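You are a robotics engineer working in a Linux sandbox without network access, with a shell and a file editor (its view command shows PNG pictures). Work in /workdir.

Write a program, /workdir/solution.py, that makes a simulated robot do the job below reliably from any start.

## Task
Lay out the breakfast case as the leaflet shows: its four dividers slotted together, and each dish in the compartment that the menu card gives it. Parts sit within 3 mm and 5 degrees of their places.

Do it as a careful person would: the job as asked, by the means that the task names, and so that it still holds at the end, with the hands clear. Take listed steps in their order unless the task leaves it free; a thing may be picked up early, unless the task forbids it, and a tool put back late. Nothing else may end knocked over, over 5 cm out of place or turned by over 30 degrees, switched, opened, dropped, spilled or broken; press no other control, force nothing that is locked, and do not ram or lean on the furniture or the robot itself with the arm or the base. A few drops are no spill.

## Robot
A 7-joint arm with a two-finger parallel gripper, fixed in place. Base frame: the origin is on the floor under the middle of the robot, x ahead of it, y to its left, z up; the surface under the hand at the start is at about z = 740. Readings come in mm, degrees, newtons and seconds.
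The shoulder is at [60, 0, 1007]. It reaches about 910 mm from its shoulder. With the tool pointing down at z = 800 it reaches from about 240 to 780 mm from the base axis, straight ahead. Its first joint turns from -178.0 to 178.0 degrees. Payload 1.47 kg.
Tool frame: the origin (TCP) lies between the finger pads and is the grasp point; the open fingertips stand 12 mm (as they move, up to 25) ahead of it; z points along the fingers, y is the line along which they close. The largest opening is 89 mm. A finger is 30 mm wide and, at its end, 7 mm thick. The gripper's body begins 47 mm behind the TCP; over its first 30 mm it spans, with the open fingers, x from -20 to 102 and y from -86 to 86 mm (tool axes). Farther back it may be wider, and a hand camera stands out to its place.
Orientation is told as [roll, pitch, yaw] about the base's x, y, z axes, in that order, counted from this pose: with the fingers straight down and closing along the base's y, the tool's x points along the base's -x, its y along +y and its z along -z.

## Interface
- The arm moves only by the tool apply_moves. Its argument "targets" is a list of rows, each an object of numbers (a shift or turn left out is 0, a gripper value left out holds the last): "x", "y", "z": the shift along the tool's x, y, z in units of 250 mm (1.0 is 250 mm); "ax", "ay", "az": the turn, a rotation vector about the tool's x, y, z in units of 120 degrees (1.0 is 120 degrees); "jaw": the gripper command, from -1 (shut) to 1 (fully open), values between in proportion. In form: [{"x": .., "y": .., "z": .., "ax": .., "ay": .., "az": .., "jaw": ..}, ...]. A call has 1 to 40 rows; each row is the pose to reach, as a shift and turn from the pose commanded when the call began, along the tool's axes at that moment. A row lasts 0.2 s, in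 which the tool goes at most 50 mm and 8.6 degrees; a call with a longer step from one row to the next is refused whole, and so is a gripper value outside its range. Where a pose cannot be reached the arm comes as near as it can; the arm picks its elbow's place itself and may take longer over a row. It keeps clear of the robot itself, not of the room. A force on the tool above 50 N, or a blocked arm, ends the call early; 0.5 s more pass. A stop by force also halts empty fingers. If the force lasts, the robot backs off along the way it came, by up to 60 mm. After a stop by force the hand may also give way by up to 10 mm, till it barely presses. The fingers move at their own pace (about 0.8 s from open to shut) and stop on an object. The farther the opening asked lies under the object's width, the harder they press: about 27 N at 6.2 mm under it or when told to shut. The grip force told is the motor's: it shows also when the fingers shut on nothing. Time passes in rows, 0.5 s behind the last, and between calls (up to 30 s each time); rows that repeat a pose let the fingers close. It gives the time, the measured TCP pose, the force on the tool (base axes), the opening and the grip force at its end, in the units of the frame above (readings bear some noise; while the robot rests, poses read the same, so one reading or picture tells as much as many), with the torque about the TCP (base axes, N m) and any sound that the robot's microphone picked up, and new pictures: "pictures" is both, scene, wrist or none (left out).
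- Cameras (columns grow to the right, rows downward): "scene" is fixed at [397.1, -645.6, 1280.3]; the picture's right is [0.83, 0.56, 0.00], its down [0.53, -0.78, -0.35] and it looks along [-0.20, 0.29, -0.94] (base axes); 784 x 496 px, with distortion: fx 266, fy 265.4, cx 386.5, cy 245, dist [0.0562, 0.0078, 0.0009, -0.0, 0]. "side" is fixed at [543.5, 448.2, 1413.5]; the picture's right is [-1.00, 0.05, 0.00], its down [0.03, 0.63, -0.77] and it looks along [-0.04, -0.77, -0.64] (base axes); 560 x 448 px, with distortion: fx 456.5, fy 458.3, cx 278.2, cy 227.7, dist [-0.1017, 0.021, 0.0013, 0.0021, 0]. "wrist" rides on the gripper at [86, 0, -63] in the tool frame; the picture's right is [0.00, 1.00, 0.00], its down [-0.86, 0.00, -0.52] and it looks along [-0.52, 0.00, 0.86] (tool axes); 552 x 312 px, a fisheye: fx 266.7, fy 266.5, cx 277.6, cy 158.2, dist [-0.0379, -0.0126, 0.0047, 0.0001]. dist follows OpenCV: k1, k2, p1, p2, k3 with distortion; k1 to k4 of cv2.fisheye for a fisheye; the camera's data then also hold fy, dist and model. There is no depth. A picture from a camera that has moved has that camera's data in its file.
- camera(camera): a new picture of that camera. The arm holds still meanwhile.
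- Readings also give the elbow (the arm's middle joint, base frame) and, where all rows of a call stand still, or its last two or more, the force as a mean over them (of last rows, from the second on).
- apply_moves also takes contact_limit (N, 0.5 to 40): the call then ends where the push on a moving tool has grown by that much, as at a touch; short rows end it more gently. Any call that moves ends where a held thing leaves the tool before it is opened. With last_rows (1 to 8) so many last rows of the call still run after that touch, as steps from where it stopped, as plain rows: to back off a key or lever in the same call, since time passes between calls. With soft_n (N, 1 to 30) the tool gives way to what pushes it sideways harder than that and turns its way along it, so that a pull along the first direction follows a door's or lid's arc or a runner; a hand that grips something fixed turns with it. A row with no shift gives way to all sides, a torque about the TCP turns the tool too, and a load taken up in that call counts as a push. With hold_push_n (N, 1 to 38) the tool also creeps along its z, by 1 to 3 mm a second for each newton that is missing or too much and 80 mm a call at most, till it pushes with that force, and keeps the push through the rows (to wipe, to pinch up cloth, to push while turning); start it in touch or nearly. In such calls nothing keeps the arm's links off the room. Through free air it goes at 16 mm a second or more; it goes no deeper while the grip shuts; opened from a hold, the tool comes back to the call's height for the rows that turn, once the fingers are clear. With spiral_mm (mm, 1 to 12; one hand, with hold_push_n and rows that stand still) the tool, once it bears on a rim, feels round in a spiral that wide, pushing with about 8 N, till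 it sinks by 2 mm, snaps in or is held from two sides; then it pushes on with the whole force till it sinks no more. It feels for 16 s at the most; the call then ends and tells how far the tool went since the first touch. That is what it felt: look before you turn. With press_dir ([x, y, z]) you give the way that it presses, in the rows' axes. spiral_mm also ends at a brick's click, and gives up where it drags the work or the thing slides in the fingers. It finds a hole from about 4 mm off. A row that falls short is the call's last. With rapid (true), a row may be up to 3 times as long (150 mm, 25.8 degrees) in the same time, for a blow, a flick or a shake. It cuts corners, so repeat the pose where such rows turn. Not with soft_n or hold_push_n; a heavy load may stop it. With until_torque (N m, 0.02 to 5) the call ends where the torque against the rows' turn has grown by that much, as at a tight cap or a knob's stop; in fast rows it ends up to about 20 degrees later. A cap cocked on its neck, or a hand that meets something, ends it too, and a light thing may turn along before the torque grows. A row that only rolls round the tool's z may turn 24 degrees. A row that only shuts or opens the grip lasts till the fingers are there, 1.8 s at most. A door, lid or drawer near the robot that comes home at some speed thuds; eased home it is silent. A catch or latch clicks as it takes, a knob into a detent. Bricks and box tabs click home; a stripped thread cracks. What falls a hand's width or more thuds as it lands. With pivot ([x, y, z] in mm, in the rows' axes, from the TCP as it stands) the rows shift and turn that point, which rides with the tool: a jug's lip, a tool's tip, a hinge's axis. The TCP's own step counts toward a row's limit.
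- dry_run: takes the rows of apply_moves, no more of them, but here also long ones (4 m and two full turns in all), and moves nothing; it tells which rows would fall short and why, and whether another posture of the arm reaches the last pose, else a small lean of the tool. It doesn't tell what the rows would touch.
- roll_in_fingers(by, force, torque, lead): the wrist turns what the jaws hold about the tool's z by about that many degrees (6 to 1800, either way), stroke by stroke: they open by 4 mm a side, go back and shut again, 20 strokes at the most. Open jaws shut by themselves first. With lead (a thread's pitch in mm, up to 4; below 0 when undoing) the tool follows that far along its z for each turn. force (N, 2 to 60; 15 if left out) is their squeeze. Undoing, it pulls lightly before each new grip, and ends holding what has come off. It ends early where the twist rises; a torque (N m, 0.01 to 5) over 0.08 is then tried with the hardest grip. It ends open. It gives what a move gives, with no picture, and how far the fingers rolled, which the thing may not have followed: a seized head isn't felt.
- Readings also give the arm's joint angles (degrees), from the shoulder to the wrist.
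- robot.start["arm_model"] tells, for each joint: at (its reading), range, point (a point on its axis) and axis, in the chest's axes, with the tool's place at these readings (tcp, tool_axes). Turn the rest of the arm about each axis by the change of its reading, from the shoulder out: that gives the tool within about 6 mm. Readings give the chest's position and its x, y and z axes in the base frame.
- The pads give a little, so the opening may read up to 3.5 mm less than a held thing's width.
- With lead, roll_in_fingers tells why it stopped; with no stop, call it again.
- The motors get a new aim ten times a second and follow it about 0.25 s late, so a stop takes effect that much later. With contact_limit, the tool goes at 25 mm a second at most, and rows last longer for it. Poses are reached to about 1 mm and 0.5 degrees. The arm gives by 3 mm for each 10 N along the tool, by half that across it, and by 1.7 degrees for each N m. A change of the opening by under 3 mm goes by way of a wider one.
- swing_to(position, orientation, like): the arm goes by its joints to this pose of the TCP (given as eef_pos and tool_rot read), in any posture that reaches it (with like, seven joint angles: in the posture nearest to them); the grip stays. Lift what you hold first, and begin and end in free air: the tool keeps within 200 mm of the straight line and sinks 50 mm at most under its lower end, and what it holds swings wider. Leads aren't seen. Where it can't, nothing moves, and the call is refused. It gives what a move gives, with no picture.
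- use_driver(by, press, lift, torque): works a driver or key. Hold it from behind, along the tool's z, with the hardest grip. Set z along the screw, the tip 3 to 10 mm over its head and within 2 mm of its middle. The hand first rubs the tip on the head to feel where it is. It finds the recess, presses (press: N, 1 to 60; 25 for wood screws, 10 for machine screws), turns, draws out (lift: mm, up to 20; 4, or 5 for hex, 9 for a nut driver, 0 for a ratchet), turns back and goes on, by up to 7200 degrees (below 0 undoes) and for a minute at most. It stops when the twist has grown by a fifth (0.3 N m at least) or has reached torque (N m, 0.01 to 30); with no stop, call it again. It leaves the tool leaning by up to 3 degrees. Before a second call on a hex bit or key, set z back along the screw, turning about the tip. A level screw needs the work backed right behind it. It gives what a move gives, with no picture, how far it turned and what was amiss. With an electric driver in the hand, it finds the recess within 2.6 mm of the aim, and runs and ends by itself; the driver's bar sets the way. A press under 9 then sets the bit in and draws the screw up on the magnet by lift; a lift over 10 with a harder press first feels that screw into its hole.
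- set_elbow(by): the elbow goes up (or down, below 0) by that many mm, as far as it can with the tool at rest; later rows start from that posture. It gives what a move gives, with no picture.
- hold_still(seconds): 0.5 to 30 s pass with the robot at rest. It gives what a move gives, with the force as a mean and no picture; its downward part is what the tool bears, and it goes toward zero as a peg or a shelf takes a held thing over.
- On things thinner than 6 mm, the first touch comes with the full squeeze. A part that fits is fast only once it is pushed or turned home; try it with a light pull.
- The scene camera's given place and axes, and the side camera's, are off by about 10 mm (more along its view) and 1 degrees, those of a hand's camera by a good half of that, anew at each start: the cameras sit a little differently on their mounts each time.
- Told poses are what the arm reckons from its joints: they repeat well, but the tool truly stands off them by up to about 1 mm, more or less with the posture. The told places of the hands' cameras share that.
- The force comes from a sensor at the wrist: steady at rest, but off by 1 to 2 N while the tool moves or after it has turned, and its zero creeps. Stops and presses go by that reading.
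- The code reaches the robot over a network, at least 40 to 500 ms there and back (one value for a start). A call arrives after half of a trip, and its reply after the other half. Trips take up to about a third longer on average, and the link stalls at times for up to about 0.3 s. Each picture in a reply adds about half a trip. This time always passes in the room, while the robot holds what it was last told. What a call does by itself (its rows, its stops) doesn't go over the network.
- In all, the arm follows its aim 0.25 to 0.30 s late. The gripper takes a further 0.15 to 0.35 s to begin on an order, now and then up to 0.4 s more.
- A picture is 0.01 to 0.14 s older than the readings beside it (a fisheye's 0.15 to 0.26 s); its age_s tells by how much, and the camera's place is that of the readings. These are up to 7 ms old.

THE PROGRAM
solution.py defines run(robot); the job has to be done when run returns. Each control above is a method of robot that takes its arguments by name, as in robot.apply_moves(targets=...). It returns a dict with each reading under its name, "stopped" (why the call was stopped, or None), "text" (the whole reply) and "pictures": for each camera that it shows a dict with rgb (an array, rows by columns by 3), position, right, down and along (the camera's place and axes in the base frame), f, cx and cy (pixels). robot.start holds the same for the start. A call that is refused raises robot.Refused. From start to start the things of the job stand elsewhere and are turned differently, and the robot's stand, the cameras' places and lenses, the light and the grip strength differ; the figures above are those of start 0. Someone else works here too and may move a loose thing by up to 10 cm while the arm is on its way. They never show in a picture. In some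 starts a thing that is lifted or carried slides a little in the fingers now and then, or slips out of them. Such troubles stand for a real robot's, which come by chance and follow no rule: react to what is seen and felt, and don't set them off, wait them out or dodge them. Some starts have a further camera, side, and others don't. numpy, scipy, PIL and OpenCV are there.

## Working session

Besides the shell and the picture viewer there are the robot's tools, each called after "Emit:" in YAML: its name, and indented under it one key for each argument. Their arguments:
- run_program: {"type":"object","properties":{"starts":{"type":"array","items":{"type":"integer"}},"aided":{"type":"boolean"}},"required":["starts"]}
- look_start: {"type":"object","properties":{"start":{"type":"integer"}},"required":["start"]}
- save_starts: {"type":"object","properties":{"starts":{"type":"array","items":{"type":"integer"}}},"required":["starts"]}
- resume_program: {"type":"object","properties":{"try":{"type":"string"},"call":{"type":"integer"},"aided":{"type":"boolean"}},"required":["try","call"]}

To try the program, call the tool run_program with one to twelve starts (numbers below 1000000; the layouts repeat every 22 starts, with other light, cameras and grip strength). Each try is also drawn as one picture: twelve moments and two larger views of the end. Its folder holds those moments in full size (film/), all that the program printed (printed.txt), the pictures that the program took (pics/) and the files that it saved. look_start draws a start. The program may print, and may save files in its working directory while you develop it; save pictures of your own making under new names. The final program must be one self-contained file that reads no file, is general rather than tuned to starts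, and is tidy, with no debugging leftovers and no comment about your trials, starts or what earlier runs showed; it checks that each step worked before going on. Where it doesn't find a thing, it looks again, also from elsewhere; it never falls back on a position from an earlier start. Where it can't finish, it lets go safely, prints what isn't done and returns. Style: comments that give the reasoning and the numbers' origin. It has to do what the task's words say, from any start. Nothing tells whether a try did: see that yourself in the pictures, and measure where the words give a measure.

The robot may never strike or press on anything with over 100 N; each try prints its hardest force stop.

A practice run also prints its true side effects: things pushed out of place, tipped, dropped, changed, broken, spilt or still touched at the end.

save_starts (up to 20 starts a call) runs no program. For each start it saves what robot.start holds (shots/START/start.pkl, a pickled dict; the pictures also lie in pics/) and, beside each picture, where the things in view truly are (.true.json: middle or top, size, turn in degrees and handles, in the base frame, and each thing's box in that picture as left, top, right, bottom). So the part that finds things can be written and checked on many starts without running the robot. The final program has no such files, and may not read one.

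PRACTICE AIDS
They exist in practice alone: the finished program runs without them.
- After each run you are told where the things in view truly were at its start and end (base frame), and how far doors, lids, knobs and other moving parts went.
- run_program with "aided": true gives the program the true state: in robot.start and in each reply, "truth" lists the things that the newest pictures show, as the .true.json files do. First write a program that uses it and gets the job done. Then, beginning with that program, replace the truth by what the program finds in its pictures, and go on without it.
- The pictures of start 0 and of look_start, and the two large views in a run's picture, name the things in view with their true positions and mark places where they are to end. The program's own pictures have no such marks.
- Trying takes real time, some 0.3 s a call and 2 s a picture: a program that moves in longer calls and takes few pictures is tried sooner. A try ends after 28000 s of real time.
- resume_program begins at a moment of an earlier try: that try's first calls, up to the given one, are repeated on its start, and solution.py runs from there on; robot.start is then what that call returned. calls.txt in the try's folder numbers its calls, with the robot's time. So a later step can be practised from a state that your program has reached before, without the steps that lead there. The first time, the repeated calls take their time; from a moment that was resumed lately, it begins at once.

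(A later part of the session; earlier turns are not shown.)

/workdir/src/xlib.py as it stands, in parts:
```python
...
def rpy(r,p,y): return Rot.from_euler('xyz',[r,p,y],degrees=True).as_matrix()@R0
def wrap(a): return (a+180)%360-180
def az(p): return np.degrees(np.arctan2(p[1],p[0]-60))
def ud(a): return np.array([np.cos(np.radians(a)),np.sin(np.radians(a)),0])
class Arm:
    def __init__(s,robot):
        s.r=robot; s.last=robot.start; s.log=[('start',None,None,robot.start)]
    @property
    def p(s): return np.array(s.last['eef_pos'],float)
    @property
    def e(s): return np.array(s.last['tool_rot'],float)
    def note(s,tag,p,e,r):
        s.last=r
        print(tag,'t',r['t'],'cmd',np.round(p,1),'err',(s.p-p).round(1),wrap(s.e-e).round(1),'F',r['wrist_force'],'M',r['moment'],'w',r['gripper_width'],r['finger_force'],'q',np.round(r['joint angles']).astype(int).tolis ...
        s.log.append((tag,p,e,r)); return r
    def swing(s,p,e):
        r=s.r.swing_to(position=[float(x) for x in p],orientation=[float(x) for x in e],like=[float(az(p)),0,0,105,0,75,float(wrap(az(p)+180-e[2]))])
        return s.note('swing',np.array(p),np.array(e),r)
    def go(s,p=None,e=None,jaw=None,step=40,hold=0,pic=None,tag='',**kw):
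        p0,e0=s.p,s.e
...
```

Emit:
run_program:
  starts: [1]
  aided: true

```text
start 1: the program ran to its end; ended at 94 s after 95 calls; force stops 0; side effects: none; picture: runs/007_start1/film.png
truly, at the start (base frame, mm): black lacquer breakfast case middle [527.0, 117.0, 755.0], turned -5.0 degrees; long red divider middle [400.0, 383.0, 761.0], turned -101.0 degrees; short black divider middle [502.0, 363.0, 761.0], turned -101.0 degrees; long red divider middle [451.0, 373.0, 761.0], turned -101.0 degrees; short black divider middle [553.0, 353.0, 761.0], turned -101.0 degrees; brown dish middle [586.0, -246.0, 762.0], turned -160.0 degrees; white dish middle [347.0, -167.0, 762.0], turned -30.0 degrees; teal dish middle [362.0, -19.0, 762.0], turned 84.0 degrees; yellow dish middle [695.0, -262.0, 762.0], turned 110.0 degrees; blue dish middle [482.0, -85.0, 762.0], turned -74.0 degrees; pink dish middle [708.0, -147.0, 762.0], turned -91.0 degrees; purple dish middle [497.0, -243.0, 762.0], turned 154.0 degrees; orange dish middle [707.0, -37.0, 762.0], turned 86.0 degrees; green dish middle [629.0, -128.0, 762.0], turned -160.0 degrees
truly, at the end (base frame, mm): black lacquer breakfast case middle [527.0, 117.0, 755.0], turned -5.0 degrees; long red divider middle [400.0, 383.0, 761.0], turned -101.0 degrees; short black divider middle [502.0, 363.0, 761.0], turned -101.0 degrees; long red divider middle [451.0, 373.0, 761.0], turned -101.0 degrees; short black divider middle [553.0, 353.0, 761.0], turned -101.0 degrees; brown dish middle [586.0, -246.0, 762.0], turned -160.0 degrees; white dish middle [347.0, -167.0, 762.0], turned -30.0 degrees; teal dish middle [362.0, -19.0, 762.0], turned 84.0 degrees; yellow dish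 middle [695.0, -262.0, 762.0], turned 110.0 degrees; blue dish middle [482.0, -85.0, 762.0], turned -74.0 degrees; pink dish middle [708.0, -147.0, 762.0], turned -91.0 degrees; purple dish middle [497.0, -243.0, 762.0], turned 154.0 degrees; orange dish middle [707.0, -37.0, 762.0], turned 86.0 degrees; green dish middle [629.0, -128.0, 762.0], turned -160.0 degrees; divider holder middle [476.0, 368.0, 748.0], turned -101.0 degrees; leaflet middle [874.0, 173.0, 873.0], turned -95.0 degrees
 pose from here; it does with the tool turned by [19.0, -23.0, 0.0] degrees about the base axes)', 'truth': [{'name': 'black lacquer breakfast case', 'centre': [527.0, 117.0, 755.0], 'size': [222.0, 204.0, 30.0], 'yaw': -5.0, 'tilt': 0, 'foot_top_z': [740.0, 770.0]}, {'name': 'long red divider', 'centre': [400.0, 383.0, 761.0], 'size': [209.0, 6.0, 26.0], 'yaw': -101.0, 'tilt': 0, 'foot_top_z': [748.0, 774.0]}, {'name': 'short black divider', 'centre': [502.0, 363.0, 761.0], 'size': [190.0, 6.0, 26.0], 'yaw': -101.0, 'tilt': 0, 'foot_top_z': [748.0, 774.0]}, {'name': 'long red divider', 'centre': [451.0, 373.0, 761.0], 'size': [209.0, 6.0, 26.0], 'yaw': -101.0, 'tilt': 0, 'foot_top_z': [748.0, 774.0]}, {'name': 'short black divider', 'centre': [553.0, 353.0, 761.0], 'size': [190.0, 6.0, 26.0], 'yaw': -101.0, 'tilt': 0, 'foot_top_z': [748.0, 774.0]}, {'name': 'brown dish', 'centre': [586.0, -246.0, 762.0], 'size': [52.0, 52.0, 45.0], 'yaw': -160.0, 'tilt': 0, 'foot_top_z': [740.0, 785.0]}, {'name': 'white dish', 'centre': [347.0, -167.0, 762.0], 'size': [52.0, 52.0, 45.0], 'yaw': -30.0, 'tilt': 0, 'foot_top_z': [740.0, 785.0]}, {'name': 'teal dish', 'centre': [362.0, -19.0, 762.0], 'size': [52.0, 52.0, 45.0], 'yaw': 84.0, 'tilt': 0, 'foot_top_z': [740.0, 785.0]}, {'name': 'yellow dish',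 'centre': [695.0, -262.0, 762.0], 'size': [52.0, 52.0, 45.0], 'yaw': 110.0, 'tilt': 0, 'foot_top_z': [740.0, 785.0]}, {'name': 'blue dish', 'centre': [482.0, -85.0, 762.0], 'size': [52.0, 52.0, 45.0], 'yaw': -74.0, 'tilt': 0, 'foot_top_z': [740.0, 785.0]}, {'name': 'pink dish', 'centre': [708.0, -147.0, 762.0], 'size': [52.0, 52.0, 45.0], 'yaw': -91.0, 'tilt': 0, 'foot_top_z': [740.0, 785.0]}, {'name': 'purple dish', 'centre': [497.0, -243.0, 762.0], 'size': [52.0, 52.0, 45.0], 'yaw': 154.0, 'tilt': 0, 'foot_top_z': [740.0, 785.0]}, {'name': 'orange dish', 'centre': [707.0, -37.0, 762.0], 'size': [52.0, 52.0, 45.0], 'yaw': 86.0, 'tilt': 0, 'foot_top_z': [740.0, 785.0]}, {'name': 'green dish', 'centre': [629.0, -128.0, 762.0], 'size': [52.0, 52.0, 45.0], 'yaw': -160.0, 'tilt': 0, 'foot_top_z': [740.0, 785.0]}, {'name': 'divider holder', 'centre': [476.0, 368.0, 748.0], 'size': [120.0, 200.0, 16.0], 'yaw': -101.0, 'tilt': 0, 'foot_top_z': [740.0, 756.0]}, {'name': 'leaflet', 'centre': [874.0, 173.0, 873.0], 'size': [420.0, 193.0, 265.0], 'yaw': -95.0, 'tilt': 0, 'foot_top_z': [740.0, 1005.0]}], 'pictures': {}}
taken dict_keys(['stopped', 'text', 'taken', 'truth', 'pictures'])
```

```bash
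cd /workdir; cut -c1-420 runs/007_start1/printed.txt
```

```text
swing t 2.3 cmd [527. 117. 900.] err [-0.1  0.3 -0.1] [-0.1 -0.1 -0.1] F [-0.9, -3.3, -0.6] M [0.51, -0.14, 0.01] w 88.9 0.0 q [13, 7, 1, 120, 0, 53, -71] 
 3.1 [0. 0. 0.] 1 0 err [-0.2  0.1  0.1] [-0.1, -0.1, -95.0] [12.8, 6.6, 1.3, 120.5, -0.3, 53.0, -70.7] [-0.7, -3.4, -0.8] [0.53, -0.11, 0.01] 
 3.9 [0. 0. 0.] 1 0 err [-0.2  0.2  0.1] [-0.1, -0.1, -95.0] [12.8, 6.6, 1.3, 120.5, -0.3, 53.0, -70.7] [-0.7, -3.4, -0.8] [0.52, -0.12, 0.01] 
 4.7 [0. 0. 0.] 1 0 err [-0.2  0.2  0.1] [-0.1, -0.1, -95.0] [12.8, 6.6, 1.3, 120.5, -0.3, 53.0, -70.7] [-0.6, -3.3, -0.7] [0.5, -0.11, 0.01] 
t: 8.3
eef_pos: [526.8, 117.2, 900.1]
tool_rot: [-0.1, -0.1, -95.0]
wrist_force: [-0.6, -3.4, -0.9]
mean force: [-0.68, -3.36, -0.79]
moment: [0.52, -0.11, 0.01]
gripper_width: 88.9
finger_force: 0.1
joint angles: [12.8, 6.6, 1.3, 120.5, -0.3, 53.0, -70.7]
elbow: [142.9, 19.9, 1291.8]
chest position: [-0.1, -0.1, 1006.9]
chest axes: [[1.0, 0.0, 0.0], [0.0, 1.0, 0.0], [0.0, 0.0, 1.0]]
 9.1 [0.2 0.  0. ] 1 0 err [-0.4  0.2  0.1] [-0.1, -0.1, -95.0] [12.8, 6.6, 1.3, 120.5, -0.3, 53.0, -70.7] [-0.7, -3.4, -0.8] [0.53, -0.11, 0.01] 
 9.9 [0.2 0.  0. ] 1 0 err [ 0.4 -0.2  0.3] [-0.1, -0.1, -95.0] [12.8, 6.8, 1.3, 120.3, -0.3, 53.0, -70.8] [-0.7, -3.3, -0.6] [0.51, -0.11, 0.01] 
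 10.7 [0.2 0.  0. ] 1 0 err [ 0.2 -0.1  0.4] [-0.1, -0.1, -95.0] [12.8, 6.7, 1.3, 120.3, -0.3, 53.0, -70.8] [-0.8, -2.9, -0.5] [0.44, -0.14, 0.01] 
 11.5 [0.2 0.  0. ] 1 0 err [-0.  -0.1  0.4] [-0.1, -0.1, -95.0] [12.8, 6.7, 1.3, 120.3, -0.3, 53.0, -70.8] [-0.7, -3.2, -0.7] [0.48, -0.11, 0.01] 
 12.3 [0.2 0.  0. ] 1 0 err [-0.2 -0.1  0.4] [-0.1, -0.1, -95.0] [12.8, 6.7, 1.3, 120.3, -0.3, 53.0, -70.8] [-0.8, -3.0, -0.8] [0.45, -0.13, 0.0] 
 13.2 [0.2 0.  0. ] 1 0 err [-0.4 -0.2  0.4] [-0.1, -0.1, -95.0] [12.8, 6.7, 1.3, 120.3, -0.3, 53.0, -70.8] [-0.9, -3.1, -0.3] [0.47, -0.14, 0.01] 
 14.0 [0.2 0.  0. ] 1 0 err [-0.6 -0.1  0.4] [-0.1, -0.1, -95.0] [12.8, 6.7, 1.3, 120.3, -0.3, 53.0, -70.8] [-1.0, -3.1, -0.8] [0.47, -0.17, 0.0] 
 14.8 [0.2 0.  0. ] 1 0 err [ 0.2 -0.4  0.2] [-0.1, -0.1, -95.0] [12.8, 6.9, 1.3, 120.1, -0.3, 53.1, -70.8] [-0.6, -3.2, -0.6] [0.5, -0.09, 0.01] 
 15.6 [0.2 0.  0. ] 1 0 err [-0.  -0.3  0.3] [-0.1, -0.1, -95.0] [12.8, 6.9, 1.3, 120.1, -0.3, 53.1, -70.8] [-0.6, -3.2, -0.9] [0.5, -0.1, 0.01] 
 16.4 [0.2 0.  0. ] 1 0 err [-0.2 -0.3  0.3] [-0.1, -0.1, -95.0] [12.8, 6.9, 1.3, 120.1, -0.3, 53.1, -70.8] [-0.6, -3.2, -0.8] [0.49, -0.09, 0.01] 
 17.2 [-0.2  0.   0. ] 1 0 err [-0.  -0.3  0.3] [-0.1, -0.1, -95.0] [12.8, 6.9, 1.3, 120.1, -0.3, 53.1, -70.8] [-0.5, -3.3, -0.7] [0.51, -0.08, 0.01] 
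 18.0 [-0.2  0.   0. ] 1 0 err [ 0.2 -0.3  0.3] [-0.1, -0.1, -95.0] [12.8, 6.9, 1.3, 120.1, -0.3, 53.1, -70.8] [-0.5, -3.3, -0.6] [0.51, -0.08, 0.0] 
 18.9 [-0.2  0.   0. ] 1 0 err [ 0.4 -0.3  0.3] [-0.1, -0.1, -95.0] [12.8, 6.9, 1.3, 120.1, -0.3, 53.1, -70.8] [-0.6, -3.5, -0.6] [0.54, -0.1, 0.0] 
 19.7 [-0.2  0.   0. ] 1 0 err [ 0.6 -0.3  0.3] [-0.1, -0.1, -95.0] [12.8, 6.9, 1.3, 120.1, -0.3, 53.1, -70.8] [-0.8, -3.5, -0.6] [0.54, -0.12, 0.0] 
 20.5 [-0.2  0.   0. ] 1 0 err [-0.1  0.1  0.5] [-0.1, -0.1, -95.0] [12.8, 6.7, 1.3, 120.3, -0.3, 53.0, -70.8] [-0.8, -3.4, -0.6] [0.53, -0.12, 0.0] 
 21.3 [-0.2  0.   0. ] 1 0 err [0.1 0.  0.3] [-0.1, -0.1, -95.0] [12.8, 6.7, 1.3, 120.3, -0.3, 53.0, -70.8] [-0.9, -3.3, -0.7] [0.52, -0.13, 0.01] 
 22.1 [-0.2  0.   0. ] 1 0 err [0.3 0.  0.4] [-0.1, -0.1, -95.0] [12.8, 6.7, 1.3, 120.3, -0.3, 53.0, -70.8] [-0.9, -3.5, -0.8] [0.54, -0.13, 0.0] 
 22.9 [-0.2  0.   0. ] 1 0 err [0.5 0.  0.4] [-0.1, -0.1, -95.0] [12.8, 6.7, 1.3, 120.3, -0.3, 53.0, -70.8] [-0.6, -3.4, -0.7] [0.53, -0.1, 0.0] 
 23.7 [-0.2  0.   0. ] 1 0 err [0.7 0.  0.4] [-0.1, -0.1, -95.0] [12.8, 6.7, 1.3, 120.3, -0.3, 53.0, -70.8] [-0.7, -3.5, -0.6] [0.54, -0.12, 0.0] 
 24.5 [-0.2  0.   0. ] 1 0 err [-0.2  0.3  0.4] [0.0, -0.1, -95.0] [12.8, 6.6, 1.3, 120.5, -0.3, 53.0, -70.7] [-0.9, -3.5, -0.7] [0.53, -0.14, 0.01] 
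 25.4 [0.  0.2 0. ] 1 0 err [-0.2  0.   0.2] [-0.1, -0.1, -95.0] [12.8, 6.6, 1.3, 120.5, -0.3, 53.0, -70.7] [-0.9, -3.4, -0.7] [0.52, -0.14, 0.01] 
 26.2 [0.  0.2 0. ] 1 0 err [-0.2 -0.1  0.3] [-0.1, -0.1, -95.0] [12.8, 6.6, 1.3, 120.5, -0.3, 53.0, -70.7] [-0.9, -3.3, -0.7] [0.51, -0.14, 0.01] 
 27.0 [0.  0.2 0. ] 1 0 err [-0.2 -0.4  0.3] [-0.1, -0.1, -95.0] [12.8, 6.6, 1.3, 120.5, -0.3, 53.0, -70.7] [-1.1, -3.3, -0.8] [0.51, -0.17, 0.01] 
 27.8 [0.  0.2 0. ] 1 0 err [0.  0.6 0.3] [-0.1, -0.1, -95.0] [12.9, 6.7, 1.4, 120.4, -0.3, 53.0, -70.6] [-0.8, -3.4, -0.8] [0.53, -0.13, 0.01] 
 28.6 [0.  0.2 0. ] 1 0 err [0.  0.3 0.4] [-0.1, -0.1, -95.0] [12.9, 6.7, 1.4, 120.4, -0.3, 53.0, -70.6] [-1.0, -3.5, -0.8] [0.55, -0.15, 0.01] 
 29.4 [0.  0.2 0. ] 1 0 err [0.  0.1 0.4] [-0.1, -0.1, -95.0] [12.9, 6.7, 1.4, 120.4, -0.3, 53.0, -70.6] [-1.2, -3.5, -0.7] [0.54, -0.18, 0.01] 
 30.2 [0.  0.2 0. ] 1 0 err [ 0.  -0.1  0.4] [-0.1, -0.1, -95.0] [12.9, 6.7, 1.4, 120.4, -0.3, 53.0, -70.6] [-0.9, -3.5, -0.7] [0.53, -0.14, 0.01] 
 31.0 [0.  0.2 0. ] 1 0 err [ 0.  -0.3  0.4] [-0.1, -0.1, -95.0] [12.9, 6.7, 1.4, 120.4, -0.3, 53.0, -70.6] [-0.9, -3.4, -0.9] [0.52, -0.15, 0.01] 
 31.9 [0.  0.2 0. ] 1 0 err [0.5 0.3 0.1] [-0.1, -0.1, -95.0] [13.0, 6.8, 1.4, 120.3, -0.3, 53.0, -70.5] [-1.0, -3.6, -0.7] [0.55, -0.16, 0.01] 
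 32.7 [0.  0.2 0. ] 1 0 err [0.5 0.1 0.1] [-0.1, -0.1, -95.0] [12.9, 6.8, 1.4, 120.3, -0.3, 53.0, -70.5] [-1.0, -3.3, -0.7] [0.5, -0.16, 0.01] 
 33.5 [ 0.  -0.2  0. ] 1 0 err [0.5 0.3 0.2] [-0.1, -0.1, -95.0] [12.9, 6.8, 1.4, 120.3, -0.3, 53.0, -70.5] [-0.9, -3.4, -0.7] [0.51, -0.14, 0.01] 
 34.3 [ 0.  -0.2  0. ] 1 0 err [0.5 0.5 0.1] [-0.1, -0.1, -95.0] [12.9, 6.8, 1.4, 120.3, -0.3, 53.0, -70.5] [-0.9, -3.5, -0.7] [0.53, -0.15, 0.01] 
 35.1 [ 0.  -0.2  0. ] 1 0 err [-0.1 -0.2  0.2] [-0.1, -0.1, -95.0] [12.9, 6.7, 1.4, 120.4, -0.3, 53.0, -70.6] [-1.0, -3.6, -0.6] [0.55, -0.15, 0.01] 
 35.9 [ 0.  -0.2  0. ] 1 0 err [-0.1  0.1  0.1] [-0.1, -0.1, -95.0] [12.9, 6.7, 1.4, 120.4, -0.3, 53.0, -70.6] [-1.0, -3.6, -0.8] [0.55, -0.15, 0.01] 
 36.8 [ 0.  -0.2  0. ] 1 0 err [-0.1  0.3  0.1] [-0.1, -0.1, -95.0] [12.9, 6.7, 1.4, 120.4, -0.3, 53.0, -70.6] [-0.8, -3.6, -0.7] [0.55, -0.13, 0.01] 
 37.6 [ 0.  -0.2  0. ] 1 0 err [-0.1  0.5  0.1] [-0.1, -0.1, -95.0] [12.9, 6.7, 1.4, 120.4, -0.3, 53.0, -70.6] [-0.8, -3.5, -0.7] [0.55, -0.12, 0.01] 
 38.4 [ 0.  -0.2  0. ] 1 0 err [-0.1  0.7  0.1] [-0.1, -0.1, -95.0] [12.9, 6.7, 1.4, 120.4, -0.3, 53.0, -70.6] [-0.9, -3.5, -0.5] [0.54, -0.14, 0.01] 
 39.2 [ 0.  -0.2  0. ] 1 0 err [-0.3 -0.4  0.2] [-0.1, -0.1, -95.0] [12.8, 6.6, 1.3, 120.5, -0.3, 53.0, -70.7] [-0.8, -3.2, -0.9] [0.49, -0.13, 0.01] 
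 40.0 [ 0.  -0.2  0. ] 1 0 err [-0.3  0.   0.1] [-0.1, -0.1, -95.0] [12.8, 6.6, 1.3, 120.5, -0.3, 53.0, -70.7] [-0.9, -3.2, -0.6] [0.5, -0.15, 0.01] 
 40.8 [ 0.  -0.2  0. ] 1 0 err [-0.3  0.2  0.1] [-0.1, -0.1, -95.0] [12.8, 6.6, 1.3, 120.5, -0.3, 53.0, -70.7] [-1.0, -3.2, -0.8] [0.49, -0.17, 0.01] 
 41.6 [ 0.  0. -2.] 1 0 err [-0.4  0.1  0. ] [-0.1, -0.1, -95.0] [12.8, 6.8, 1.3, 120.7, -0.3, 52.7, -70.7] [-0.9, -3.1, -0.7] [0.49, -0.15, 0.01] 
 42.5 [ 0.  0. -2.] 1 0 err [-0.3  0.2  0.1] [-0.1, -0.1, -95.0] [12.8, 6.9, 1.4, 120.9, -0.3, 52.3, -70.7] [-0.8, -3.4, -0.6] [0.53, -0.13, 0.02] 
 43.3 [ 0.  0. -2.] 1 0 err [-0.3  0.2  0.1] [-0.1, -0.1, -95.0] [12.8, 7.1, 1.4, 121.0, -0.3, 52.0, -70.7] [-0.6, -3.4, -0.5] [0.52, -0.1, 0.01] 
 44.1 [ 0.  0. -2.] 1 0 err [-0.6  0.4 -0.2] [-0.1, -0.1, -95.0] [12.8, 7.3, 1.4, 121.2, -0.3, 51.7, -70.7] [-1.1, -3.3, -0.5] [0.51, -0.17, 0.01] 
 44.9 [ 0.  0. -2.] 1 0 err [ 0.6 -0.2 -0.1] [-0.1, -0.1, -95.0] [12.8, 7.6, 1.3, 121.1, -0.3, 51.4, -70.7] [-0.8, -3.3, -0.4] [0.5, -0.13, 0.01] 
 45.7 [ 0.  0. -2.] 1 0 err [ 0.2  0.1 -0.5] [-0.1, -0.1, -95.0] [12.8, 7.7, 1.4, 121.4, -0.3, 51.0, -70.7] [-0.8, -3.2, -0.1] [0.48, -0.12, 0.01] 
 46.5 [ 0.  0. -2.] 1 0 err [-0.1  0.  -0.1] [-0.1, -0.1, -95.0] [12.8, 7.8, 1.4, 121.5, -0.3, 50.8, -70.7] [-0.7, -2.9, -0.9] [0.45, -0.1, 0.02] 
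 47.4 [ 0.  0. -2.] 1 0 err [-0.3  0.4 -0.2] [-0.1, -0.1, -95.0] [12.8, 8.0, 1.4, 121.7, -0.3, 50.4, -70.6] [-0.8, -3.1, -0.8] [0.48, -0.13, 0.02] 
 48.2 [ 0.  0. -2.] 1 0 err [0.7 0.  0. ] [-0.1, -0.1, -95.0] [12.8, 8.3, 1.4, 121.7, -0.3, 50.1, -70.7] [-1.1, -3.2, -0.7] [0.49, -0.17, 0.01] 
 49.0 [ 0.  0. -2.] 1 0 err [ 0.5  0.3 -0.5] [-0.1, -0.1, -95.0] [12.8, 8.5, 1.4, 121.8, -0.4, 49.8, -70.7] [-0.7, -3.1, -0.6] [0.47, -0.12, 0.01] 
 51.0 [ 0.  0. -5.] 5 2 err [0.  0.4 0.1] [-0.1, -0.1, -95.0] [12.8, 8.8, 1.4, 122.2, -0.4, 49.1, -70.6] [-0.9, -3.4, -0.4] [0.52, -0.15, 0.02] 
 53.0 [ 0.  0. -5.] 5 2 err [ 0.2 -0.2 -0.1] [-0.1, -0.1, -95.0] [12.7, 9.3, 1.4, 122.6, -0.4, 48.2, -70.7] [-1.0, -3.2, -0.5] [0.5, -0.17, 0.02] 
 55.0 [ 0.  0. -5.] 5 2 err [ 0.3 -0.1  0.4] [-0.1, -0.1, -95.0] [12.7, 9.8, 1.4, 122.8, -0.4, 47.6, -70.7] [-1.1, -3.3, -0.3] [0.51, -0.18, 0.01] 
 57.0 [ 0.  0. -5.] 5 2 err [ 0.4  0.  -0.1] [-0.1, -0.1, -95.0] [12.7, 10.3, 1.4, 123.1, -0.4, 46.7, -70.6] [-1.0, -3.4, -0.6] [0.53, -0.16, 0.01] 
 59.0 [ 0.  0. -5.] 5 2 err [-0.1  0.3  0.4] [-0.1, -0.1, -95.0] [12.7, 10.7, 1.4, 123.4, -0.5, 46.0, -70.6] [-0.9, -3.4, -0.4] [0.52, -0.14, 0.01] 
 60.0 [ 0.  0. 45.] 2 0 err [-0.6 -0.4  0.2] [0.0, -0.1, -95.0] [12.5, 6.5, 1.6, 120.7, -0.3, 52.9, -70.7] [-0.9, -3.3, -1.0] [0.51, -0.13, 0.01] 
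cl 60.9 [ 0.  0. -2.] 1 0 err [-0.2 -0.4  0.1] [-0.1, -0.1, -95.0] [12.5, 6.7, 1.6, 120.7, -0.3, 52.7, -70.7] [0.0, 0.1, -0.2] [0.0, 0.01, 0.0] 
cl 61.7 [ 0.  0. -2.] 1 0 err [-0.3 -0.3  0. ] [-0.1, -0.1, -95.0] [12.5, 6.9, 1.6, 120.9, -0.3, 52.3, -70.7] [0.1, 0.3, 0.2] [-0.04, 0.03, 0.0] 
cl 62.5 [ 0.  0. -2.] 1 0 err [-0.2 -0.3  0. ] [-0.1, -0.1, -95.0] [12.5, 7.1, 1.6, 121.0, -0.3, 52.0, -70.7] [0.0, -0.1, 0.1] [0.01, 0.0, 0.0] 
cl 63.3 [ 0.  0. -2.] 1 0 err [-0.3 -0.2  0. ] [-0.1, -0.1, -95.0] [12.5, 7.3, 1.6, 121.2, -0.3, 51.7, -70.7] [0.2, 0.1, 0.2] [-0.01, 0.03, 0.01] 
cl 64.1 [ 0.  0. -2.] 1 0 err [-0.5  0.  -0.1] [-0.1, -0.1, -95.0] [12.5, 7.4, 1.6, 121.4, -0.4, 51.4, -70.7] [0.0, -0.1, 0.0] [0.02, 0.0, -0.01] 
cl 64.9 [ 0.  0. -2.] 1 0 err [-0.7 -0.4 -0.4] [-0.1, -0.1, -95.0] [12.5, 7.6, 1.6, 121.5, -0.4, 51.0, -70.7] [-0.1, -0.1, 0.0] [0.0, -0.01, 0.01] 
cl 65.7 [ 0.  0. -2.] 1 0 err [-0.3 -0.4 -0.1] [-0.1, -0.1, -95.0] [12.5, 7.8, 1.6, 121.6, -0.4, 50.7, -70.7] [-0.1, 0.0, 0.1] [0.02, -0.01, 0.0] 
cl 66.5 [ 0.  0. -2.] 1 0 err [-0.3  0.  -0.3] [-0.1, -0.1, -95.0] [12.5, 8.0, 1.6, 121.8, -0.4, 50.4, -70.7] [0.0, 0.3, 0.0] [-0.05, 0.0, 0.0] 
cl 67.3 [ 0.  0. -2.] 1 0 err [-0.2  0.  -0.5] [-0.1, -0.1, -95.0] [12.5, 8.2, 1.7, 121.8, -0.4, 50.1, -70.7] [-0.3, 0.1, 0.1] [-0.01, -0.05, 0.0] 
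cl 68.2 [ 0.  0. -2.] 1 0 err [-0.2 -0.1 -0.5] [-0.1, -0.1, -95.0] [12.5, 8.4, 1.7, 122.0, -0.4, 49.8, -70.7] [0.2, 0.2, 0.1] [-0.03, 0.04, 0.0] 
cl 70.2 [ 0.  0. -5.] 5 2 err [-0.3 -0.2 -0.1] [-0.1, -0.1, -95.0] [12.5, 8.8, 1.7, 122.3, -0.4, 49.0, -70.6] [0.0, -0.1, -0.1] [0.02, 0.0, 0.0] 
cl 72.2 [ 0.  0. -5.] 5 2 err [ 0.3  0.1 -0.4] [-0.1, -0.1, -95.0] [12.5, 9.3, 1.7, 122.6, -0.5, 48.2, -70.6] [-0.1, 0.2, 0.3] [-0.05, -0.01, 0.0] 
cl 74.2 [ 0.  0. -5.] 5 2 err [0.  0.3 0.3] [-0.1, -0.1, -95.0] [12.4, 9.8, 1.7, 122.8, -0.5, 47.5, -70.6] [0.1, -0.1, 0.0] [0.02, 0.02, 0.0] 
cl 76.2 [ 0.  0. -5.] 5 2 err [0.4 0.  0. ] [-0.1, -0.1, -95.0] [12.4, 10.3, 1.7, 123.1, -0.5, 46.7, -70.6] [-0.3, -0.1, -0.3] [0.01, -0.04, 0.0] 
cl 78.2 [ 0.  0. -5.] 5 2 err [0.  0.3 0.4] [-0.1, -0.1, -95.0] [12.4, 10.8, 1.7, 123.4, -0.5, 46.0, -70.5] [0.1, 0.2, 0.1] [-0.03, 0.01, 0.0] 
cl 79.0 [0.  0.2 0. ] 1 0 err [0.  0.1 0.5] [-0.1, -0.1, -95.0] [12.4, 10.7, 1.7, 123.4, -0.5, 46.0, -70.5] [0.0, 0.1, 0.1] [-0.01, 0.0, 0.0] 
cl 79.8 [0.  0.2 0. ] 1 0 err [0.  0.  0.5] [-0.1, -0.1, -95.0] [12.4, 10.7, 1.7, 123.4, -0.5, 46.0, -70.5] [0.0, 0.2, 0.0] [-0.03, 0.0, 0.0] 
cl 80.7 [0.  0.2 0. ] 1 0 err [ 0.  -0.3  0.5] [-0.1, -0.1, -95.0] [12.4, 10.7, 1.7, 123.4, -0.5, 46.0, -70.5] [0.0, 0.2, 0.0] [-0.03, -0.01, 0.0] 
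cl 81.5 [0.  0.2 0. ] 1 0 err [ 0.  -0.5  0.5] [-0.1, -0.1, -95.0] [12.4, 10.7, 1.7, 123.4, -0.5, 46.0, -70.5] [-0.1, 0.1, 0.0] [-0.01, -0.02, 0.0] 
cl 82.3 [0.  0.2 0. ] 1 0 err [ 0.  -0.6  0.5] [-0.1, -0.1, -95.0] [12.4, 10.7, 1.7, 123.4, -0.5, 46.0, -70.5] [-0.2, 0.1, 0.0] [-0.02, -0.03, 0.0] 
cl 83.1 [0.  0.2 0. ] 1 0 err [0.2 0.3 0.3] [-0.1, -0.1, -95.0] [12.5, 10.8, 1.8, 123.3, -0.6, 46.0, -70.4] [0.1, -0.2, -0.1] [0.03, 0.01, -0.01] 
cl 83.9 [0.  0.2 0. ] 1 0 err [ 0.2 -0.   0.2] [-0.1, -0.1, -95.0] [12.5, 10.8, 1.8, 123.3, -0.6, 46.0, -70.4] [0.0, 0.1, 0.1] [-0.01, 0.0, 0.0] 
cl 84.7 [0.  0.2 0. ] 1 0 err [ 0.2 -0.2  0.3] [-0.1, -0.1, -95.0] [12.5, 10.8, 1.8, 123.3, -0.6, 46.0, -70.4] [-0.1, 0.0, 0.1] [0.0, -0.02, 0.0] 
cl 85.5 [0.  0.2 0. ] 1 0 err [ 0.2 -0.4  0.2] [-0.1, -0.1, -95.0] [12.5, 10.8, 1.8, 123.3, -0.6, 46.0, -70.4] [-0.2, 0.1, 0.1] [-0.01, -0.03, 0.0] 
cl 86.4 [0.  0.2 0. ] 1 0 err [ 0.2 -0.6  0.3] [-0.1, -0.1, -95.0] [12.5, 10.8, 1.8, 123.3, -0.6, 46.0, -70.4] [0.0, 0.2, -0.2] [-0.03, 0.0, 0.0] 
 87.4 [ 0.  0. 45.] 2 0 err [-0.7 -0.   0.4] [0.0, -0.1, -95.0] [12.4, 6.6, 2.0, 120.6, -0.4, 52.9, -70.4] [-0.1, 0.3, 0.3] [-0.03, -0.01, 0.01] 
 88.4 [  0.   0. -45.] 2 0 err [0.1 0.1 0.1] [-0.1, -0.1, -95.0] [12.3, 10.9, 2.1, 123.2, -0.6, 46.1, -70.2] [0.3, 0.4, 0.2] [-0.07, 0.03, 0.01] 
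 89.4 [ 0.  0. 45.] 2 0 err [-0.6 -0.4  0.4] [0.0, -0.1, -95.0] [12.1, 6.6, 2.3, 120.5, -0.4, 52.9, -70.4] [-0.2, 0.0, -0.2] [0.0, -0.02, 0.0] 
 90.4 [  0.   0. -45.] 2 0 err [-0.4 -0.  -0.5] [-0.2, -0.1, -95.0] [12.0, 10.9, 2.4, 123.3, -0.7, 46.0, -70.1] [-0.6, -0.7, 0.0] [0.1, -0.08, 0.0] 
 91.4 [ 0.  0. 45.] 2 0 err [ 0.1 -0.2 -0.3] [-0.1, -0.1, -95.0] [11.8, 6.7, 2.5, 120.4, -0.5, 52.9, -70.4] [0.3, 0.2, 0.0] [-0.03, 0.06, 0.0] 
 92.4 [  0.   0. -45.] 2 0 err [ 0.5 -0.3  0.2] [-0.1, -0.1, -95.0] [11.8, 10.9, 2.6, 123.2, -0.8, 46.1, -70.2] [0.0, 0.0, 0.4] [0.0, 0.0, 0.01] 
t: 93.3
eef_pos: [527.3, 118.6, 855.4]
tool_rot: [-0.1, -0.1, -95.0]
wrist_force: [0.1, 0.4, 0.1]
moment: [-0.06, 0.02, 0.0]
gripper_width: 88.9
finger_force: 0.1
joint angles: [11.8, 10.8, 2.6, 123.3, -0.8, 46.0, -70.2]
elbow: [163.9, 24.1, 1285.0]
out of reach, approached as far as the arm can: row 1
chest position: [-0.1, -0.1, 1006.9]
chest axes: [[1.0, 0.0, 0.0], [0.0, 1.0, 0.0], [0.0, 0.0, 1.0]]
{'stopped': None, 'text': 'would fall short: row 2, 3 (row 2: the arm is stretched; short by 5.0 mm and 0.0 degrees; no clear posture reaches the last pose from here; it does with the tool turned by [19.0, -23.0, 0.0] degrees about the base axes)', 'would fall short': 'row 2, 3 (row 2: the arm is stretched; short by 5.0 mm and 0.0 degrees; no clear posture reaches the last pose from here; it does with the tool turned
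taken dict_keys(['stopped', 'text', 'taken', 'truth', 'pictures'])
```

```bash
cd /workdir; python3 - <<'E'
s=open('src/xlib.py').read()
s=s.replace('''    @property
    def p(s): return np.array(s.last['eef_pos'],float)
    @property
    def e(s): return np.array(s.last['tool_rot'],float)
''','''        s.p=np.array(s.last['eef_pos'],float); s.e=np.array(s.last['tool_rot'],float)
''').replace('''        s.last=r
        print''','''        s.last=r; m=np.array(r['eef_pos']); me=np.array(r['tool_rot'])
        if "on the row's line" in r['text']:
            d=p-s.p; k=(m-s.p)@d/(d@d); s.p=s.p+k*d; s.e=s.e+k*wrap(e-s.e)
        elif r['stopped']: s.p,s.e=m,me
        else: s.p,s.e=p.copy(),e.copy()
        print''').replace("(s.p-p).round(1),wrap(s.e-e)","(m-p).round(1),wrap(me-e)")
open('src/xlib.py','w').write(s)
E
cat > src/x4.py <<'E'
def main(a,robot):
    def J(w): return w/44.5-1
    def near(name,p): 
        c=[t for t in a.last['truth'] if name in t['name']]
        return min(c,key=lambda t:np.linalg.norm(np.array(t['centre'][:2])-p[:2])) if c else None
    def xy(t): return np.array(t['centre'])*[1,1,0]
    def Z(z): return np.array([0,0,z])
    def rel(name,tag):
        t=near(name,a.p)
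        if t: print('   REL',tag,name,(rpy(*a.last['tool_rot']).T@(np.array(t['centre'])-a.last['eef_pos'])).round(1),t['centre'],t['yaw'],t['tilt'],t['foot_top_z'],a.last['gripper_width'],a.last['finger_force'],[l for l in a.last['text'].split('\n') if 'sound' in l or 'left' in l])
    def yawfor(y,p): return min([y,y+180],key=lambda y:abs(wrap(az(p)+180-y)))
    T=robot.start['truth']
    case=near('case',a.p); c=xy(case)
    dv=sorted([t for t in T if t['name'].endswith('divider')],key=lambda t:np.hypot(t['centre'][0]-60,t['centre'][1]))
    p=a.p; s=np.sign(robot.start['joint angles'][6])
    a.swing(p,[0,0,az(p)+180-s*120])
    for A in (35,0,-35):
        a.go(ud(A)*500+[60,0,1080],[0,31,A+180],pic='wrist',hold=1,tag='survey')
    a.go(ud(-10)*560+[60,0,1000],[0,60,170],pic='wrist',hold=1,tag='card')
    ys=sorted([case['yaw']+90*k for k in range(4)],key=lambda y:-wrap(az(c)+180-y))
    for y in [y for y in ys if abs(wrap(az(c)+180-y))<150]:
        a.go(c+[0,0,930]+ud(y+180)*30,[0,0,y],pic='wrist',hold=1,tag='case')
        a.go(c+[0,0,860]+ud(y+180)*25,[0,0,y],pic='wrist',hold=1,tag='case')
    for i,t in enumerate(dv):
        n=t['name']; g=xy(t); y=yawfor(t['yaw'],g); off=24 if i<2 else 12
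        a.go(g+Z(860)-ud(y)*30,[0,0,y],jaw=J(30),pic='wrist',hold=1,tag='rack')
        t=near(n,g); g=xy(t)-ud(y)*off; y=yawfor(t['yaw'],g)
        a.go(g+Z(810),[0,0,y],jaw=J(24))
        a.go(g+Z(785),step=5,contact_limit=5,pic='wrist',tag='pregrip')
        a.go(jaw=-1,hold=2,pic='wrist',tag='grip'); rel(n,'grip')
        a.go(g+Z(850),step=15,tag='lift'); rel(n,'lift')
        for k in (0,1):
            cy=case['yaw']+(0 if i<2 else 90); y=yawfor(cy,c)
            q=xy(case)+ud(cy+90)*(33 if i<2 else 36)*(1 if i%2 else -1)-ud(y)*off
            a.go(q+Z(870 if k==0 else 812),[0,0,y],step=25,pic='wrist',hold=1,tag='over'); rel(n,'over')
            case=near('case',c) or case
        if a.last['gripper_width']>2:
            a.go(q+Z(776),step=1.5,contact_limit=3,pic='wrist',tag='insert'); rel(n,'ins')
        a.go(jaw=J(24),hold=2)
        a.go(q+Z(870),pic='wrist',tag='after'); rel(n,'after')
    for i,n in enumerate('green orange purple pink blue yellow teal white brown'.split()):
        t=[t for t in T if n in t['name']]
        if not t: continue
        g=xy(t[0]); y=az(g)+90
        a.go(g+Z(880),[0,0,y],jaw=J(80),pic='wrist',hold=1,tag='dish')
        g=xy(near(n,g))
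        a.go(g+Z(830),[0,0,y],jaw=J(70))
        a.go(g+Z(792),step=5,contact_limit=5,pic='wrist',tag='dpregrip')
        a.go(jaw=-1,hold=2,pic='wrist',tag='dgrip'); rel(n,'grip')
        a.go(g+Z(865),step=15,tag='lift'); rel(n,'lift')
        for k in (0,1):
            y=yawfor(case['yaw']+90,c)
            q=xy(case)+ud(case['yaw'])*72*(1-i%3)+ud(case['yaw']+90)*66*(1-i//3)
            a.go(q+Z(865 if k==0 else 830),[0,0,y],step=25,pic='wrist' if k==0 else None,hold=1,tag='dover'); rel(n,'over')
            case=near('case',c) or case
        if a.last['gripper_width']>2:
            a.go(q+Z(790),step=3,contact_limit=3,tag='dinsert'); rel(n,'ins')
        a.go(jaw=J(60),hold=2)
        a.go(q+Z(880),pic='wrist',tag='dafter'); rel(n,'after')
E
cat src/xlib.py src/x4.py > solution.py
```

```text
(no output)
```

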